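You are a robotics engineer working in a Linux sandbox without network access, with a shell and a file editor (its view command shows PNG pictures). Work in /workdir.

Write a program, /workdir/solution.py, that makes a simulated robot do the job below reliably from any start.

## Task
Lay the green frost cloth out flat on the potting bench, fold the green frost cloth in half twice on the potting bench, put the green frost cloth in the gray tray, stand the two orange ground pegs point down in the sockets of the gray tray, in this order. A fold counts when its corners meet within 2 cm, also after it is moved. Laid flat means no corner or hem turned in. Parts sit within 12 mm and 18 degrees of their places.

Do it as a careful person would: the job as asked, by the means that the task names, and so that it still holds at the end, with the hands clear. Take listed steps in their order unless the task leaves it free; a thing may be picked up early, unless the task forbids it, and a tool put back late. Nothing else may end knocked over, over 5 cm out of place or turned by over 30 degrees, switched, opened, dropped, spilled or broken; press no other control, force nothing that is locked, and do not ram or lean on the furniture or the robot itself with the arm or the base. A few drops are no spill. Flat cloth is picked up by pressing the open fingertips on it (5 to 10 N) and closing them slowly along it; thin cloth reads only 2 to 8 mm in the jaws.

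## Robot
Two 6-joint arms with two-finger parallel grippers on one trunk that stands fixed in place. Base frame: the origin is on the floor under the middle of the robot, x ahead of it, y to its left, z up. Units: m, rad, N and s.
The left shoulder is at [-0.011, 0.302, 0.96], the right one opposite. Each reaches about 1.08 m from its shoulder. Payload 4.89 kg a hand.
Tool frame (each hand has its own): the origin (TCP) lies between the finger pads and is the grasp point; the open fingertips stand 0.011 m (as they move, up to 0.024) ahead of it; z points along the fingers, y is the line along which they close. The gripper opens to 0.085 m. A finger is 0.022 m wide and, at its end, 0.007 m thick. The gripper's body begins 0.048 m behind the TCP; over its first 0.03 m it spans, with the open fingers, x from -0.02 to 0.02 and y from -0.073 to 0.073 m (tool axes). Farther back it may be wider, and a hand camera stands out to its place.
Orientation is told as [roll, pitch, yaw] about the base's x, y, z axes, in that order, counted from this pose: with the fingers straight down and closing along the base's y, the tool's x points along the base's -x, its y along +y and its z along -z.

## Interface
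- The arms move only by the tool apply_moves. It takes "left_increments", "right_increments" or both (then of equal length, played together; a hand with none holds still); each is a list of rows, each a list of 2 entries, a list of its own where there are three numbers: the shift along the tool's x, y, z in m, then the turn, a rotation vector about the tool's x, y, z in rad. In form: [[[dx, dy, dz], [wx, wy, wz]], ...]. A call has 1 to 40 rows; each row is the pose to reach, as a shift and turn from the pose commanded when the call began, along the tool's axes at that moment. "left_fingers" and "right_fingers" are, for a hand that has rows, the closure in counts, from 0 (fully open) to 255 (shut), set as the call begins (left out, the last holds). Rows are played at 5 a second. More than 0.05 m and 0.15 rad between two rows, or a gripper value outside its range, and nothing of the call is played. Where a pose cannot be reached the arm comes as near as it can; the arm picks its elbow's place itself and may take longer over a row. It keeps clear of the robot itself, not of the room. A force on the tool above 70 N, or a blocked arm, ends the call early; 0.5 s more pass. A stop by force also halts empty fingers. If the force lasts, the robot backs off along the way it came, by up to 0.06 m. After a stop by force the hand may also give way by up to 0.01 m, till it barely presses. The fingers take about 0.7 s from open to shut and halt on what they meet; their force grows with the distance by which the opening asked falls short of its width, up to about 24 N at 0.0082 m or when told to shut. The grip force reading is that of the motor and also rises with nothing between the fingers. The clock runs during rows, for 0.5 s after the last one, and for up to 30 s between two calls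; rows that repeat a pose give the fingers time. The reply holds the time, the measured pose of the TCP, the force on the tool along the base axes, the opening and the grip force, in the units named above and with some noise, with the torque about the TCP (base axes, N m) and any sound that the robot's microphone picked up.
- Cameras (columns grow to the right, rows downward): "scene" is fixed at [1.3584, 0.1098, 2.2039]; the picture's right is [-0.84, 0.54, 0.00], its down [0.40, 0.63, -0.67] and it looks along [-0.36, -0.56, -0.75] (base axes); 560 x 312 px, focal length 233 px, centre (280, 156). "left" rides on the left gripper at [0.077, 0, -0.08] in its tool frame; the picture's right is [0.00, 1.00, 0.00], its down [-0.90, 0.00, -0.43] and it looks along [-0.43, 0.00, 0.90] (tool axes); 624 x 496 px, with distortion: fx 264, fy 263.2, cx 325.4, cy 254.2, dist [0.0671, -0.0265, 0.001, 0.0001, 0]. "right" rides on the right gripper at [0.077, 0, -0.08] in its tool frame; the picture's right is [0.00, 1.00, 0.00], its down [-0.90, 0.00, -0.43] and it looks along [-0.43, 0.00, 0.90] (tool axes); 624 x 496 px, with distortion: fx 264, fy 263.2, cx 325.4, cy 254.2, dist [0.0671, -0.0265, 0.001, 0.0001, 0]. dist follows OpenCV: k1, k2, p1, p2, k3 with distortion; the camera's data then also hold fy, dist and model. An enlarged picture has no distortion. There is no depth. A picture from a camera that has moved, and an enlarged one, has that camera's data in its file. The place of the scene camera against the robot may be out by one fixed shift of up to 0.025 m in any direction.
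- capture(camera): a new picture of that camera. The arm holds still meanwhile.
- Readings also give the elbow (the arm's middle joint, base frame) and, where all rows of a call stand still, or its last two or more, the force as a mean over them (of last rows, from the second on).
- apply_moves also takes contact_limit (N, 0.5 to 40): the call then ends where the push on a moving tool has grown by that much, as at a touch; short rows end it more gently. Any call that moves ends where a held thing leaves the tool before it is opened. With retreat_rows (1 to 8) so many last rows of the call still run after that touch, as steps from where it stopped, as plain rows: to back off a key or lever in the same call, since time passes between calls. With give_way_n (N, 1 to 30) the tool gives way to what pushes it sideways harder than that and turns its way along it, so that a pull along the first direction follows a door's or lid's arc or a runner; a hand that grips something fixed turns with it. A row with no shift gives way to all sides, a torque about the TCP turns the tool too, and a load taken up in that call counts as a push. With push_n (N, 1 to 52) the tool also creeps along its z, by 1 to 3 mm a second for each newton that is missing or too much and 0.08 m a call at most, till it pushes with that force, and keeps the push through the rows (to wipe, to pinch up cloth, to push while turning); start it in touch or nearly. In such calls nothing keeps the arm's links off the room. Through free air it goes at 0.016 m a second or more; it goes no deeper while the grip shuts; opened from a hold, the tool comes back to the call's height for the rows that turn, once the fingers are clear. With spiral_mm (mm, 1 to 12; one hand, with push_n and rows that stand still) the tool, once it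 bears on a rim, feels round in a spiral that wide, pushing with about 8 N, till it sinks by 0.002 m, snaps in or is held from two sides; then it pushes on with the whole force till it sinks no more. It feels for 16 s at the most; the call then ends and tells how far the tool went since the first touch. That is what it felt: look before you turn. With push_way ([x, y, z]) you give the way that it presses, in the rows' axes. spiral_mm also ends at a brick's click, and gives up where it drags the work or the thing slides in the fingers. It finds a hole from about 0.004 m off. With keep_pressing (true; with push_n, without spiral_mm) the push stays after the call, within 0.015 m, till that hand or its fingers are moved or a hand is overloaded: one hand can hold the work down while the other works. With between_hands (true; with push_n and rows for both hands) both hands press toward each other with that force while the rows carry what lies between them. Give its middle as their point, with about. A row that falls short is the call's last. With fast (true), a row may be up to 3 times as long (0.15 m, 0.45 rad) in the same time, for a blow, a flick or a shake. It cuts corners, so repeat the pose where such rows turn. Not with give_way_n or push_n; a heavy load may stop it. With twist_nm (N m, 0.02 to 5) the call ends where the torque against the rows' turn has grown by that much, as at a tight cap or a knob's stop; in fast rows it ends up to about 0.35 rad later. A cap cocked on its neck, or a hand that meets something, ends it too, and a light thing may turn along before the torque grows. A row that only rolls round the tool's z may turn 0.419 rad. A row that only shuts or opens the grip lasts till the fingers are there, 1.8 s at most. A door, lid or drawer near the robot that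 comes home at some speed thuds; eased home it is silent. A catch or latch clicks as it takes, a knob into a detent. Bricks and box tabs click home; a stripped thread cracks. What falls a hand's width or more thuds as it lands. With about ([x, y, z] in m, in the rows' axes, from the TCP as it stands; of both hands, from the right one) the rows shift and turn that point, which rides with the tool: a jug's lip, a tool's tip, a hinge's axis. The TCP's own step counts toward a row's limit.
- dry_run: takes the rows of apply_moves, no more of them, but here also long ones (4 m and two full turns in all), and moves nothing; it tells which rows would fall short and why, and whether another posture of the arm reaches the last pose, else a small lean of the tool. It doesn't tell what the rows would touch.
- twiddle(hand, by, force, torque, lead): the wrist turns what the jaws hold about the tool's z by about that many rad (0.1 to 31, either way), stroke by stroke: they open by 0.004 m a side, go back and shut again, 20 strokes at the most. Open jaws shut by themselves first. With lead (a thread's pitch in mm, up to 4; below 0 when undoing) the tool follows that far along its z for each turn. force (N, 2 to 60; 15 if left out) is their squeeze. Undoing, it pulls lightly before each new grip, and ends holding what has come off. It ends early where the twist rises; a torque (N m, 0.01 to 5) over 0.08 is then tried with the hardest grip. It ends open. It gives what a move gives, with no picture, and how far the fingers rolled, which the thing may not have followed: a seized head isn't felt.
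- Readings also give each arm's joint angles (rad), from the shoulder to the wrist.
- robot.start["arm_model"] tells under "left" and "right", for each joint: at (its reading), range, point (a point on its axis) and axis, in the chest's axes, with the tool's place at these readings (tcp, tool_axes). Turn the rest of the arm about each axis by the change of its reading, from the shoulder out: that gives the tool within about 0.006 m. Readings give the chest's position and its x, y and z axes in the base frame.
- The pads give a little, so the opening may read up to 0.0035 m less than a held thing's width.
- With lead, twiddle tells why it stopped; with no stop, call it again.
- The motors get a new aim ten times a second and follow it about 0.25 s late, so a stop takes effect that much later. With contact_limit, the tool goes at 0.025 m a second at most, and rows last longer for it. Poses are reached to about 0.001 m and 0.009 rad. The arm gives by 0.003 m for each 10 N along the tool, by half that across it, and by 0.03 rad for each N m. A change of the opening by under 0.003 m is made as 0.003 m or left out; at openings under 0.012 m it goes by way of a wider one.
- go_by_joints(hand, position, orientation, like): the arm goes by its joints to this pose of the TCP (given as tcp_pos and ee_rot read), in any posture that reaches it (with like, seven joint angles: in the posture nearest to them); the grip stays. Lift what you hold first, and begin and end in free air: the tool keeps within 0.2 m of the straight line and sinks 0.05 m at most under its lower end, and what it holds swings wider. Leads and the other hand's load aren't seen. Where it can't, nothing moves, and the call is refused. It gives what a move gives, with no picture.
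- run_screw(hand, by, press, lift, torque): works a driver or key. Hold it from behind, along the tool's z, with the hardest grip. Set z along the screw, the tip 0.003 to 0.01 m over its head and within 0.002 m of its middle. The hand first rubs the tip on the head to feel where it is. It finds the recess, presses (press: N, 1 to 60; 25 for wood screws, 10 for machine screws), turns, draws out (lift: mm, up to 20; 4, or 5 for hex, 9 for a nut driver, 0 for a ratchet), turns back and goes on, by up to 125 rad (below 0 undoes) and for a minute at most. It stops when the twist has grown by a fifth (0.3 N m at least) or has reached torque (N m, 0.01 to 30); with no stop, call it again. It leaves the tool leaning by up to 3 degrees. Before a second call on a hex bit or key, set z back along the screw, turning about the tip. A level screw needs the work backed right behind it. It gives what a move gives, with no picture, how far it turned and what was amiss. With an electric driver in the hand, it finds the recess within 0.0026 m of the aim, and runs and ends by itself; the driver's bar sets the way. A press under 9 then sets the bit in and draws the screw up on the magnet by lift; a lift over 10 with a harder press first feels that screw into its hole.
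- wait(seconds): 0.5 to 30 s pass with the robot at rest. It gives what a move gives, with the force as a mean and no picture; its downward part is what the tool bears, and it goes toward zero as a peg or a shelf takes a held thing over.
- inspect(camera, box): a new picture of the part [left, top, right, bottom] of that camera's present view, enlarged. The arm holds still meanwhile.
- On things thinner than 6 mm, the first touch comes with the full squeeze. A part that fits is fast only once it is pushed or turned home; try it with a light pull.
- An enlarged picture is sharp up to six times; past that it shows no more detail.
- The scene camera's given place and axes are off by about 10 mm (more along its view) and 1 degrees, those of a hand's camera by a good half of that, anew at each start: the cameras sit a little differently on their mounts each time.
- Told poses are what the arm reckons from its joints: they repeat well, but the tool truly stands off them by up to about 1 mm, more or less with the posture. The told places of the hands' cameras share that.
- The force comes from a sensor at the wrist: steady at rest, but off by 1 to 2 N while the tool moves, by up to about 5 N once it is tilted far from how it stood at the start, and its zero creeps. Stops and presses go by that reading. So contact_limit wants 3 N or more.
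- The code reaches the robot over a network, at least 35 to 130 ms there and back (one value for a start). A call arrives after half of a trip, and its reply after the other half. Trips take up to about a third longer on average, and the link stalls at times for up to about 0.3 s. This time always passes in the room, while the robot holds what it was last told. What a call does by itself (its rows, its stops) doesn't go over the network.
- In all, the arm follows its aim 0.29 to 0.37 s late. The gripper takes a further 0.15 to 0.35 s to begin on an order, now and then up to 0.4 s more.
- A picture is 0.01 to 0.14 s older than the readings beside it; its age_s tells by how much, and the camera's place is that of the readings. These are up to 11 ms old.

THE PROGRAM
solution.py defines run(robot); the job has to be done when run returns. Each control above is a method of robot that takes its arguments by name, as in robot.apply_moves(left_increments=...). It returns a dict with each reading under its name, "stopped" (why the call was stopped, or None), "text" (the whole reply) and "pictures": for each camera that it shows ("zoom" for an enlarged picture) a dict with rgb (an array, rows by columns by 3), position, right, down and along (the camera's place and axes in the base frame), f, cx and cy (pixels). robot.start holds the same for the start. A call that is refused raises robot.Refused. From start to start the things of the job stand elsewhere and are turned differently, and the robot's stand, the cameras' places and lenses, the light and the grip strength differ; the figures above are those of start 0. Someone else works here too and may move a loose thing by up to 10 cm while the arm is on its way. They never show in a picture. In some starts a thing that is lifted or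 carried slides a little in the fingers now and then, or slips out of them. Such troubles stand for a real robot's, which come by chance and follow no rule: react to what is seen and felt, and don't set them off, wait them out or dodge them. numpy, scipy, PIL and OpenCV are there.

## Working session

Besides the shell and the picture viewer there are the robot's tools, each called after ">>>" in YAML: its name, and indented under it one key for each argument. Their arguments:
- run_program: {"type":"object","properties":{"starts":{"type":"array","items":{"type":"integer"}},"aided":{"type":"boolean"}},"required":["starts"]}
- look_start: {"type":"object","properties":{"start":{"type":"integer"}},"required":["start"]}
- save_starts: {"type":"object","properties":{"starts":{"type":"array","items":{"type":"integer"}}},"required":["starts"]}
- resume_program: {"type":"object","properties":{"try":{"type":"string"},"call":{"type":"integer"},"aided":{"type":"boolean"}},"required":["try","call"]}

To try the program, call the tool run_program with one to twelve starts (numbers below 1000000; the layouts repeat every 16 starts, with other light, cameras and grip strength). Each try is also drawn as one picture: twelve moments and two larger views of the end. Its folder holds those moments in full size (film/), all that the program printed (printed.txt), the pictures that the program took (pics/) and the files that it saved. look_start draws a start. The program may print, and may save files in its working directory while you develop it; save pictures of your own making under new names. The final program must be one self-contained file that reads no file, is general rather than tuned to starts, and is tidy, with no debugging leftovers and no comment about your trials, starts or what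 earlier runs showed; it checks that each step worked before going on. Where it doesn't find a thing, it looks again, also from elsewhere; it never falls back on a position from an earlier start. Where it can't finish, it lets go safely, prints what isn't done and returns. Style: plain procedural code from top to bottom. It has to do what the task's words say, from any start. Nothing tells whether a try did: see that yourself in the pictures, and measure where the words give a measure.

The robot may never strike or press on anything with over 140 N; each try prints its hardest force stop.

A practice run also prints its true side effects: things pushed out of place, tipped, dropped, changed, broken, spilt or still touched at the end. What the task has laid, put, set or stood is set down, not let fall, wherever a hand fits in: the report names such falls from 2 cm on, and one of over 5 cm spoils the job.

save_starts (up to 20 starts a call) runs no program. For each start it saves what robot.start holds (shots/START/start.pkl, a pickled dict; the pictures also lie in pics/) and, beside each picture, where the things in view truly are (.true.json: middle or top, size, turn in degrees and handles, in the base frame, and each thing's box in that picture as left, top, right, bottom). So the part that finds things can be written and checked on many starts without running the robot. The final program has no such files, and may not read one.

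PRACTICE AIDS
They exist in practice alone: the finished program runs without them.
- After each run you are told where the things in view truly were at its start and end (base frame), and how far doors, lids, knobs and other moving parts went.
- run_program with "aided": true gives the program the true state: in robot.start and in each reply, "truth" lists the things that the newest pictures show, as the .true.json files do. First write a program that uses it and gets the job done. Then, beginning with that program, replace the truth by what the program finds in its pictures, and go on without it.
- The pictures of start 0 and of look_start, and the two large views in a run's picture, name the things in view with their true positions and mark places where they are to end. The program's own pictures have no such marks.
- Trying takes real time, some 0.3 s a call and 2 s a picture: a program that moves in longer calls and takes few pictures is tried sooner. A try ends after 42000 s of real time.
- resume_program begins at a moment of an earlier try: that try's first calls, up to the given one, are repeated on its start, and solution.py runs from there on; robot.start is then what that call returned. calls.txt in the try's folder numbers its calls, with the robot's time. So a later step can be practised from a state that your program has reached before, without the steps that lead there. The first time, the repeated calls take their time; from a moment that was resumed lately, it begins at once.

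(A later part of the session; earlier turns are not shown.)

```bash
cd /workdir; cat dev/fold.py; cat dev/pegs.py; cat dev/mock.py; cat dev/mk.sh dev/v.sh dev/l.sh; cat dev/kin.py
```

```text
# ----------------------------------------------------------------- folding

def laid_corner(hand, spot):
    """The near corner on a hand's side of the cloth that lies under it."""
    view = zoom(hand, spot, 0.06, cell=0.0005)
    line = outline_of(view, green_of(view))
    shown('low', view)
    return spot if line is None else line[np.argmax(line @ [-1, 0.6 if hand == "left" else -0.6])]


def first_fold(line):
    """Hang the flat cloth by its near hem, lay the free half on the bench and the held half back over it."""
    hem = min(hems_of(line), key=lambda h: h[0].place[0] + h[1].place[0])
    span = take_hem(hem) is not None and hang(0.0, LONG - 0.016)
    if not span:
        return False
    x = np.clip(farthest("left", SIDE, 0.17, 0.9) - 0.2, -0.24, -0.215)
    carry(span, [(x - 0.04, SHORT + 0.02, PLUMB)], settle=5)
    carry(span, trailing(x - 0.04, 0.205, SHORT, 0.0), step=0.02)
    carry(span, [(x + 0.205, 0.19, 1.8), (x + 0.205, 0.15, 1.5), (x + 0.15, 0.145, 1.15), (x + 0.1, 0.12, 0.85)], step=0.025, settle=1)
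    if not both_hold():
        return False
    left, right = (laid_corner(h, np.array([x, y])) for h, y in zip(HANDS, (SIDE + 0.01, SIDE + 0.01 - LONG)))
    note('low', left.round(4), right.round(4)); pairs('look')
    across = unit(right - left)
    move(**by_hem((left + right - span * across) / 2, across, span, [(0.045, 0.067, 0.5), (0.02, 0.012, 0.2)]), step=0.02, settle=1)
    note([tips_of(h).round(3) for h in HANDS])
    let_go(*HANDS)
    park("left")
    return True


def second_fold(line):
    """Gather the strip's right end and turn it over onto the left end."""
    near_left, far_left, far_right, near_right = box_of(line)
    start, end = near_right + 0.105 * unit(far_right - near_right), near_left + 0.105 * unit(far_left - near_left)
    length, way = np.linalg.norm(end - start), unit(end - start)
    opening = gather("right", hold_at("right", start, along(heading(far_right - near_right) + np.pi / 2), 2, 0.05, yaw_near=0.0))
    note('grip', opening)
    arc = (0.05, 0.045), (0.1, 0.11), (0.17, 0.16), (0.26, 0.17), (0.33, 0.13), (length - 0.08, 0.07), (length - 0.06, 0.03)
    move(right=[tips_at(start + run * way, height, heading(way) - np.pi / 2, 0.0) for run, height in arc], step=0.025, settle=1)
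    note(tips_of('right').round(3))
    let_go("right", opening=0.08)
    return True


def into_tray(line):
    """Gather the packet by its four corners, hang it over the tray and lay it in."""
    corner, _, opposite, _ = box_of(line)
    size, inward = np.linalg.norm(opposite - corner), unit(opposite - corner)
    park("right")
    tray = find_tray()
    hand = min(HANDS, key=lambda h: np.linalg.norm(tray.middle + (0.11, 0.09) - S.shoulder[h][:2]))
    park(other(hand))
    hold = hold_at(hand, corner, inward, 4, 0.045, yaw_near=bearing_to(hand, corner) - 0.9)
    opening = gather(hand, hold)
    note('grip', hand, opening, hold.yaw, size)
    way = along(tray.yaw + np.arctan2(SHORT / 2, LONG / 2))
    yaw, far, drop = hold.yaw + wrap(heading(way) - heading(inward)), tray.middle + size / 2 * way, size - 0.018
    move(**{hand: [tips_at(corner + run * inward, height, hold.yaw, 0.0) for run, height in ((0.06, 0.06), (0.15, 0.2), (0.18, 0.35))]
            + [tips_at(far + 0.015 * way, 0.35, yaw, 0.0)]}, step=0.035, settle=4)
    spread_of('hung')
    slope = (-0.015, drop + 0.01), (0.03, drop - 0.01), (0.09, drop - 0.045), (0.18, drop - 0.13), (size - 0.062, 0.08), (size - 0.052, 0.035)
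    move(**{hand: [tips_at(far - run * way, height, yaw, 0.0) for run, height in slope]}, step=0.02, settle=1)
    let_go(hand, opening=0.05)
    look(hand, tray.middle, 0.17, 'tray', 0.37, 0.02); spread_of('tray')
    return True


# -------------------------------------------------------------------- pegs

PEG = 0.096


def peg_grip(hand, peg, height, slant=0.6, skew=0.0):
    """The pose that takes a lying peg just under its head, the fingers slanting toward its point."""
    bearing = bearing_to(hand, peg.place)
    yaw = bearing + np.clip(wrap(heading(-peg.way) + skew - bearing), -2.7, 2.7)
    return standing(peg.place - (PEG / 2 - 0.033) * peg.way, height, 0.014, yaw, -slant, 0.0)


def pick_peg(hand, peg):
    """Look at a peg from close by and grip it; tells where its point is and how it slants in the tool, or None."""
    above = eye_pose(hand, (*peg.place, 0.24), peg_grip(hand, peg, 0.0)[3], -0.25)
    move(**{hand: [lift(hand, 0.15), above]}, fingers=counts(0.036), settle=1)
    view = zoom(hand, peg.place, 0.08, 0.025, 0.0006)
    shown('peg', view)
    peg = min(pegs_in(view), key=lambda p: np.linalg.norm(p.place - peg.place), default=None)
    stances = [(slant, skew) for skew in (0.0, 0.2, -0.2, 0.4, -0.4) for slant in (0.6, 0.5, 0.75)] if peg else []
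    stance = next((s for s in stances if within_reach(hand, peg_grip(hand, peg, 0.01, *s))
                   and can_go(hand, *(peg_grip(hand, peg, z, *s) for z in (0.09, 0.01)))), None)
    if stance is None:
        return None
    move(**{hand: [peg_grip(hand, peg, z, *stance) for z in (0.09, 0.06)]})
    move(**{hand: [peg_grip(hand, peg, -0.01, *stance)]}, step=0.01, options={"contact_limit": 4})
    rise(hand, [0.0025, 0.0025])
    grip([hand], 255)
    note('peg grip', hand, stance, peg.place.round(4), peg.way.round(3), 'level %.4f' % (tool(hand)[0][2] - peg_grip(hand, peg, 0.0, *stance)[2]), S.now[hand + "_opening"])
    rise(hand, [0.01, 0.04, 0.08])
    return stance[0] if 0.008 < S.now[hand + "_opening"] < 0.018 else None


def peg_point(slant):
    """Where the point of a peg that is held at a slant is, in the tool's axes."""
    return np.array([-0.007, 0, 0.021]) + 0.071 * np.array([np.cos(slant), 0, np.sin(slant)])


def peg_upright(socket, height, yaw, slant):
    """The pose that has the held peg upright, its point at a height over a socket."""
    return (*(np.array([*socket, height]) - attitude(yaw, np.pi / 2 - slant) @ peg_point(slant)), yaw, np.pi / 2 - slant, 0.0)


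def slant_seen(hand, slant):
    """The held peg's slant as the hand's camera shows it, which differs if it has slid round in the fingers."""
    place, axes = tool(hand)
    slants = np.arange(slant - 0.4, 1.7, 0.01)
    points = place + np.array([[peg_point(s) + [0, y, 0] for y in np.linspace(-0.003, 0.003, 7)] for s in slants]) @ axes.T
    picture = snap(hand); keep('hand', picture['rgb'])
    rgb = cv2.remap(np.ascontiguousarray(picture["rgb"]), project(picture, S.fix[hand], points).astype(np.float32), None, cv2.INTER_LINEAR)
    orange = orange_of(SimpleNamespace(rgb=rgb, shown=1)).max(1)
    seen = slants[np.argmax(orange > max(0.45, (orange[:5].mean() + orange.max()) / 2))]
    note('slant', slant, seen)
    return seen - np.clip(seen - slant, -0.06, 0.06)


def seat_peg(hand, slant, socket):
    """Bring the held peg upright over a socket, lower it till it rests there and let it go."""
    yaws = np.arange(-3, 17) / 10
    spans = np.array([arm_span(hand, np.array(p[:3]), attitude(*p[3:]))[0] for p in (peg_upright(socket, 0.0, y, slant) for y in yaws)])
    yaw = yaws[np.argmin(np.abs(yaws) + 100 * np.maximum(0, np.abs(spans - 0.53) - 0.24))]
    move(**{hand: [lift(hand, 0.2), peg_upright(socket, RIM + 0.08, yaw, slant)]})
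    for _ in range(3):
        move(**{hand: [peg_upright(socket, RIM + 0.03, yaw, slant)]}, settle=1)
        if not holds(hand):
            return
        slant = slant_seen(hand, slant)
        rings = [(merit - 3 * np.linalg.norm(place - socket), *place) for place, merit in rings_in(zoom(hand, socket, 0.06, RIM, 0.0006))
                 if merit > 0.75]
        note('ring', yaw, rings and (np.array(max(rings)[1:]) - socket).round(4))
        socket = np.array(max(rings)[1:]) if rings else socket
        move(**{hand: [peg_upright(socket, RIM + 0.02, yaw, slant)]})
        move(**{hand: [peg_upright(socket, 0.0, yaw, slant)]}, step=0.01, options={"contact_limit": 4})
        place, axes = tool(hand)
        note('seated', (place + axes @ peg_point(slant)).round(4), S.now[hand + "_opening"])
        if (place + axes @ peg_point(slant))[2] < RIM - 0.025:
            break
    grip([hand], counts(0.045))
    move(**{hand: [(*(place - 0.05 * axes[:, 2]),), (None, None, 0.22, None, 0.3)]})


def look_at_kit(sockets, wide):
    """The sockets that are still empty, and the pegs that lie about."""
    park("right")
    middle = np.mean(sockets, axis=0)
    eye, half = ((middle[0] - 0.07, middle[1] - 0.1, 0.55), 0.45) if wide else ((middle[0] - 0.1, middle[1], 0.36), 0.24)
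    move(left=[lift("left", 0.2), eye_pose("left", eye, 0.0, -0.1)], fingers=0, settle=1)
    picture = enlarged("left", middle, half, 0.025)
    heads = [orange_of(top_view(picture, S.fix["left"], socket, 0.016, 0.1, 0.001)) for socket in sockets]
    view = top_view(picture, S.fix["left"], middle, half, 0.025, 0.001); shown('kit', view)
    note('heads', [(head > 0.5).mean().round(2) for head in heads])
    return [socket for socket, head in zip(sockets, heads) if (head > 0.5).mean() < 0.12], pegs_in(view)


def stand_pegs():
    park("right")
    sockets, pegs = find_tray().sockets, True
    for _ in range(9):
        empty, pegs = look_at_kit(sockets, wide=not pegs)
        if not empty:
            return
        if pegs:
            peg = max(pegs, key=lambda p: p.place[1])
            hand = max(HANDS, key=lambda h: (h == "left") + 2 * all(
                arm_span(h, np.array(pose[:3]), attitude(*pose[3:]))[0] < 0.8 and clearance({h: pose, other(h): parked(other(h))}) > 0.2
                for pose in (peg_grip(h, peg, 0.0), peg_grip(h, peg, 0.15))))
            park(other(hand))
            slant = pick_peg(hand, peg)
            if slant is not None:
                seat_peg(hand, slant, empty[0])
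    raise Unfinished("the pegs do not both stand in the sockets")
import sys, inspect, time
exec(open('/workdir/dev/kin.py').read().split("def skeleton")[0])
for f in 'flat fold pegs'.split(): exec(open('/workdir/dev/%s.py' % f).read())
shown = scene = pairs = spread_of = keep = lambda *a, **k: None
look = lambda *a: None
near = lambda h: ''
G = SimpleNamespace(poly=None, pose={}, spans=[], bad={}, polys=[])
def setnow():
    for h in HANDS:
        p, a = G.pose[h]
        S.now[h+'_tcp_pos'] = S.origin + S.axes @ p; S.now[h+'_ee_rot'] = Rotation.from_matrix(S.axes @ a @ DOWN).as_euler('xyz')
def flag(kind, v):
    st = [f.function for f in inspect.stack(0)[2:8] if f.function not in ('move', 'act', 'check', 'carry', '<module>', 'flag', 'rise', 'grip')][:2]
    k = (kind, '<'.join(st))
    if v > 0 and v > G.bad.get(k, (0,))[0]: G.bad[k] = (round(float(v), 3), [G.pose[h][0].round(2).tolist() for h in HANDS])
def check():
    sk = {h: skeleton(h, *G.pose[h]) for h in HANDS}
    flag('arms', 0.18 - cdist(*sk.values()).min())
    for h in HANDS:
        p, a = G.pose[h]; flag('strain ' + h, strain(h, p, a)[0] - 0.003)
        b = arm_span(h, p, a)[1]; side = np.array([*along(b+np.pi/2), 0]); ax = unit(np.cross(a[:, 2], side))
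        flag('j5 ' + h, abs(a[:, 2] @ side) - 0.97)
        j6 = np.arctan2(a[:, 1] @ ax, a[:, 1] @ np.cross(ax, a[:, 2]))
        flag('j6 ' + h, abs(j6) - 2.95)
        body = np.vstack([sk[h][20:70], [p - t*a[:, 2] for t in (0.05, 0.1, 0.15)], p + a @ [0.077, 0, -0.08]])
        flag('bottle ' + h, 0.1 - cdist(body, [[0.056, -0.785, z] for z in (0.05, 0.1, 0.15, 0.19)]).min())
        flag('spout ' + h, 0.08 - cdist(body, [[0.23, -0.76, 0.26], [0.3, -0.7, 0.2]]).min())
        over = (body[:, 1] > -0.165) & (body[:, 1] < 0.165) & (np.abs(body[:, 0]) < 0.2)
        if over.any(): flag('tray ' + h, 0.095 - body[over, 2].min())
        flag('low ' + h, 0.04 - body[:, 2].min())
def act(name, **args):
    S.now['stopped'] = None
    if name == 'apply_moves':
        start = dict(G.pose); hs = [h for h in HANDS if h+'_increments' in args]; n = len(args[hs[0]+'_increments'])
        for h in hs:
            if h+'_fingers' in args: S.now[h+'_opening'] = max(0.002, 0.0853*(1-args[h+'_fingers']/255))
        for i in range(n):
            for h in hs:
                d, w = args[h+'_increments'][i]; p, a = start[h]; new = p + a @ d, a @ Rotation.from_rotvec(w).as_matrix()
                assert np.linalg.norm(new[0]-G.pose[h][0]) < 0.0501 and Rotation.from_matrix(G.pose[h][1].T @ new[1]).magnitude() < 0.1501
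                G.pose[h] = new
            check(); S.now['time'] += 0.2
            T = {h: G.pose[h][0] + TIP*G.pose[h][1][:, 2] for h in HANDS}
            if 'contact_limit' in args and (T[hs[0]][2] < 0 or (len(hs) == 2 and np.linalg.norm(T['left']-T['right']) > G.spans[0])):
                S.now['stopped'] = 'touch'
                if len(hs) == 2: G.spans.pop(0)
                break
        S.now['time'] += 0.7; setnow()
    return S.now
def zoom(hand, middle, half, height=0.002, cell=0.001):
    ticks = np.arange(-half, half, cell); x, y = np.meshgrid(middle[0]+ticks, middle[1]+ticks)
    rgb = np.full((*x.shape, 3), 180, np.uint8); c = np.array(middle[:2]) - half
    if G.polys and half > 0.3: G.poly = G.polys.pop(0)
    cv2.fillPoly(rgb, [((np.array(G.poly)-c)/cell).round().astype(np.int32)], (60, 120, 70))
    return SimpleNamespace(rgb=rgb, shown=np.ones(x.shape, bool), corner=c, cell=cell, x=x, y=y)
def rect(x0, x1, y0, y1): return [(x0, y0), (x0, y1), (x1, y1), (x1, y0)]
def find_tray():
    move(left=[eye_pose("left", (-0.2, 0, 0.32), 0.0, 0.0)], fingers=0); return SimpleNamespace(middle=np.zeros(2), yaw=0.0)
def begin(n):
    layout(n); G.bad = {}
    S.now = {'time': 0, **{h+k: v for h in HANDS for k, v in (('_opening', 0.085), ('_force', [0, 0, 0]))}}
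    G.pose = {h: reaching(h, np.array(parked(h))) for h in HANDS}; setnow()
    S.aim = {h: np.array(parked(h)) for h in HANDS}; S.told = dict(G.pose)
    S.mount = {h: (np.array([0.077, 0, -0.08]), None) for h in HANDS}
def report(n, *a):
    print(n, 't %.0f' % S.now['time'], *a)
    for k, v in G.bad.items(): print('    ', *k, *v)
if __name__ == '__main__':
  for n in map(int, sys.argv[1:]):
    begin(n); r = []
    G.poly = rect(-0.2, -0.05, -0.3, -0.55); r.append(pick_corner('right', corners_of(overview())[0]))
    G.poly = [(-0.235, -0.215), (-0.2, -0.33), (-0.1, -0.35), (-0.12, -0.23)]; r.append(take_tail())
    S.turn = {h: np.pi/2 for h in HANDS}; G.spans = [0.55, 0.34]
    G.polys = [[(-0.264, -0.21), (-0.264, -0.73), (-0.06, -0.39)]]; spread(PLUMB, 0.6); clear_hands()
    G.poly = rect(-0.22, 0.1, -0.19, -0.56); hem = min(hems_of(overview()), key=lambda h: h[0].place[0]+h[1].place[0]); sl = take_hem(hem); r.append(sl)
    xt = min(-0.02, farthest('left', SIDE, LONG, 1.6)) - 0.045
    G.spans = [0.355, 0.435]; G.polys = [rect(-0.264, xt, -0.19, -0.56)]; spread(sl, 0.4); r.append(dict(S.turn)); clear_hands()
    G.poly = rect(-0.22, 0.1, -0.19, -0.64); hem = min(hems_of(overview()), key=lambda h: h[0].place[0]+h[1].place[0]); sl = take_hem(hem); G.spans = [0.435]; spread(sl, 0.48); clear_hands()
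    e = min(FAR, farthest("left", SIDE, 0.01, 0.65))
    G.poly = rect(-0.264, min(e, 0.1), -0.19, -0.64); r.append(draw_up(overview()))
    G.poly = [(-0.264, -0.19), (-0.264, -0.64), (0.1, -0.64), (0.09, -0.19)]; r.append(draw_up(overview()))
    G.poly = rect(-0.23, 0.144, -0.19, -0.643); line = overview(); r.append(lies_flat(line)); G.spans = [0.435]; r.append(first_fold(line))
    G.poly = rect(-0.22, -0.035, -0.19, -0.643); second_fold(overview())
    G.poly = rect(-0.22, -0.035, -0.19, -0.42); into_tray(overview())
    park('right'); move(left=[(-0.2, -0.2, 0.3, 0, 0, 0)], fingers=255); clear_hands()
    report(n, r)
#!/bin/sh
cd /workdir; cat dev/core.py dev/dbg.py $(for x in "$@"; do echo dev/$x.py; done) > solution.py; python3 -m py_compile solution.py
#!/bin/sh
# v.sh RUNGLOB pattern cols height : equal-height montage
cd /workdir; python3 - "$@" <<'P'
import sys, glob, re, os, cv2, numpy as np
run, pat, cols, H = sys.argv[1], sys.argv[2], int(sys.argv[3]), int(sys.argv[4])
ds = sorted(glob.glob('runs/%s_start*' % run), key=lambda d: (d[:8], int(re.search(r'start(\d+)', d).group(1))))
if len(sys.argv) > 5: ds = [d for d in ds if re.search(r'start(\d+)', d).group(1) in sys.argv[5].split(',')]
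rows = []
for d in ds:
    ims = []
    for f in sorted(glob.glob(d+'/*.jpg')):
        if re.search(pat, os.path.basename(f)):
            im = cv2.imread(f); im = cv2.resize(im, (im.shape[1]*H//im.shape[0], H), interpolation=cv2.INTER_AREA)
            cv2.putText(im, d[5:8]+'/'+f.split('_start')[1][:-4], (3, 13), 0, 0.42, (0, 255, 255), 1); ims.append(im)
    rows.append(ims)
if cols < 0: rows = [sum(rows, [])]; cols = -cols
rows = [np.hstack(r[i:i+cols]) for r in rows for i in range(0, len(r), cols)]
W = max(r.shape[1] for r in rows)
out = np.vstack([np.pad(r, ((0, 0), (0, W-r.shape[1]), (0, 0))) for r in rows]); cv2.imwrite('dev/m.png', out); print(out.shape)
P
#!/bin/sh
# l.sh RUN starts... : compact logs
r=$1; shift; for s in "$@"; do echo == $s; grep -v -E "fix|frame" /workdir/runs/${r}_start$s/log.txt | sed -E 's/np.float64//g; s/array//g; s/, dtype=object//g; s/ +/ /g; s/out of reach, approached as far as the arm can//; s/, /,/g' | grep -v -E "${X:-^ZZ}" | cut -c1-${W:-150}; done
import sys, pickle, numpy as np
np.set_printoptions(suppress=True, precision=3, linewidth=200)
exec(open('/workdir/dev/core.py').read())
note = lambda *a: None
LAY = {0:(0.864,-0.05,0),1:(0.752,-0.399,-45),9:(0.823,-0.328,-45),2:(0.764,0.25,0),3:(0.814,0.2,0),7:(0.714,0.2,0),5:(0.914,0.2,0),8:(0.714,0.3,0),10:(0.714,0.35,0),11:(0.514,0.3,0),13:(0.814,0.15,0),14:(0.864,0.25,0),15:(0.664,0.25,0)}
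def layout(n):
    x, y, a = LAY[n]; S.origin = np.array([x, y, 0.8]); S.axes = Rotation.from_euler('z', np.radians(a)).as_matrix()
    S.shoulder = {h: to_bench([0.06, s*0.42, 0.96]) for h, s in zip(HANDS, (1, -1))}
def skeleton(hand, place, axes):
    span, bearing = arm_span(hand, place, axes)
    side = np.array([*along(bearing + np.pi / 2), 0]); offset = (-0.134 if hand == 'left' else 0.134) * side
    base, centre = S.shoulder[hand], place - 0.242 * axes[:, 2]
    wrist = centre - 0.1 * unit(np.cross(axes[:, 2], side))
    way = unit(wrist - offset - base); run = min(0.425, (span**2 + 0.425**2 - 0.392**2) / (2*span))
    elbow = base + run*way + np.sqrt(0.425**2 - run**2) * np.cross(way, side)
    joints = np.array([base, base+offset, elbow+offset, elbow, wrist-offset, wrist, centre, place-0.06*axes[:, 2], place+axes@[0.06, 0, -0.08]])
    return np.concatenate([np.linspace(a, b, 12) for a, b in zip(joints, joints[1:])])
def clearance(l, r, names=False):
    P = {h: np.array([*p, 0, 0, 0][:6], float) for h, p in zip(HANDS, (l, r))}
    a, b = (skeleton(h, P[h][:3], reaching(h, P[h])) for h in HANDS)
    d = np.linalg.norm(a[:, None] - b[None], axis=2); i, j = np.unravel_index(d.argmin(), d.shape)
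    N = 'shoulder upper elbow fore w1 w2 tool cam'.split()
    return (round(d.min(), 3), N[i//12], N[j//12]) if names else d.min()
if __name__ == '__main__':
    h = np.pi/2
    for n, l, r, ok in [(1, (-0.28,-0.2,0.3,-h), (-0.27,-0.47,0.31,h), 0), (1, (-0.16,-0.24,0.33,-h), (-0.16,-0.69,0.33,h), 0), (1, (-0.21,-0.2,0.25,0), (-0.2,-0.67,0.26,0), 0),
        (1, (-0.2,-0.26,0.03,0.81,0.3), (0.058,-0.564,0.23,0.66), 0), (0, (-0.24,-0.31,0.1,-0.17,0.3), (0.03,-0.55,0.23,0.66), 0), (0, (-0.3,-0.2,0.045,-np.pi), (-0.11,-0.18,0.13,2.39), 0),
        (1, (-0.3,-0.2,0.045,0), (-0.3,-0.75,0.045,0), 1), (1, (-0.266,-0.2,0.17,0), (-0.266,-0.79,0.17,0), 1), (1, (-0.3,-0.2,0.045,0), (-0.1,-0.37,0.03,h), 1), (9, (-0.264,-0.2,0.23,-h), (-0.264,-0.61,0.23,h), 1),
        (1, (-0.21,-0.237,0.03,0.66,0.2), (0.058,-0.564,0.23,0.66), 1), (0, (-0.3,-0.2,0.15,0), (-0.3,-0.6,0.15,0), 1)]:
        layout(n); print(n, 'ok' if ok else 'BLOCK', clearance(l, r, True))
```

```bash
cd /workdir; head -5 runs/052_start9/calls.txt | cut -c1-220; wc -l runs/052_start9/calls.txt; X="ZZZ" W=140 dev/l.sh 052 9 | head -60
```

```text
1 3.0 s apply_moves
2 5.7 s apply_moves
3 5.8 s inspect
4 9.8 s apply_moves
5 10.0 s inspect
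219 runs/052_start9/calls.txt
== 9
 6 over open 0.21 [[-188,-340,1],[-274,-422,13],[-77,-527,5],[-112,-450,42]]
 6 area 0.213 hems 0 [([-128,-603],-2.4),([-45,-509],-1.5),([-73,-398],-1.8)]
 20 pinch right z 0.0238 F 3 6 0.0033 k2 42
 43 tail (([-0.226,-0.287]),(-0.3)) k3 58
 52 pinch left z 0.0243 F 1 3 0.0019 k1 25
 65 span 0.464 [(0.0019,'k1 24',-1),(0.0033,'k3 58',0)] [-0.4,0.9,-0.3]
 65 hang open 0.27 [[-220,-380,170],[-170,-196,472],[-123,-571,338],[-151,-697,452]]
 83 over open 0.14 [[-391,-205,-279],[-361,-138,49],[-391,-130,-353],[-343,-195,-509]]
 83 tips []
 105 over open 0.16 [[-277,-239,9],[-206,-247,59],[-121,-225,1],[-240,-287,1]]
 105 area 0.158 hems 0 [([-105,-227],-0.3),([-237,-132],-1.6),([-294,-254],-1.2)]
 116 pinch right z 0.0273 F 1 3 0.0011 k2 44
 120 STOP stopped in row 15 (right hand): the held thing left the tool; the commanded pose is now the measured one
 134 over open 0.15 [[-111,-255,1],[-189,-200,28],[-90,-194,1],[-224,-290,1]]
 134 area 0.153 hems 0 []
 145 pinch right z 0.0266 F 2 5 0.0037 k2 58
 162 tail (([-0.238,-0.348]),(-2.5)) k1 88
 188 tail (([-0.241,-0.351]),(-1.7)) k1 87
 200 over open 0.3 [[-121,-440,26],[-12,-518,7],[-26,-257,2],[-250,-362,1]]
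 200 area 0.292 hems 0 [([-27,-259],0.7)]
 211 pinch right z 0.0239 F 0 4 0.0011 k2 25
 233 over open 0.21 [[-292,-266,-261],[-282,-209,-92],[3,-408,8],[-226,-268,1]]
 233 area 0.165 hems 0 [([-286,-238],-0.4)]
 244 pinch right z 0.0240 F 1 5 0.0019 k2 7
 268 tail (([-0.241,-0.354]),(-1.1)) k2 7
 300 tail (([-0.24 ,-0.351]),(-3.6)) k2 8
 312 over open 0.41 [[-322,-383,-28],[-224,-548,17],[195,-581,1],[-126,-565,11]]
 312 area 0.389 hems 0 [([-315,-408],0.3),([-228,-552],0.7)]
 323 pinch right z 0.0239 F 1 6 0.0015 k1 4
 346 tail (([-0.045,-0.225]),(0.9)) k1 4
 351 no stance left None
 384 tail (([-0.224,-0.247]),(-3.3)) k1 4
 393 pinch left z 0.0243 F -0 2 0.0019 k3 35
 406 span 0.544 [(0.0019,'k3 38',-1),(0.0015,'k1 4',0)] [-0.1,0.5,-0.5]
 406 hang open 0.36 [[-200,-515,224],[-175,-741,496],[-132,-411,235],[-153,-194,470]]
 422 over open 0.47 [[-187,-495,1],[-251,-726,16],[-62,-413,1],[-232,-206,39]]
 422 tips [(([-0.061,-0.413]),(0.5))]
 432 pinch right z 0.0241 F 2 6 0.0015 k2 25
 447 span 0.334 [(0.0019,'k3 36',-164),(0.0015,'k2 26',-90)] [-0.4,0.0,0.4]
 447 hang open 0.09 [[-176,-121,88],[-183,-483,39],[-171,-530,471],[-173,-208,463]]
 455 away open 0.4 [[-148,-126,30],[-209,-477,16],[-72,-519,88],[-77,-219,79]]
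 470 over open 0.41 [[-148,-126,30],[-209,-477,16],[-53,-533,15],[-95,-212,27]]
 470 area 0.406 hems 1 [([-3,-519],-0.9),([-1,-191],-0.8),([-157,-111],0.9),([-214,-478],0.5),([-96,-534],0.2)]
 470 UNFINISHED slow
```

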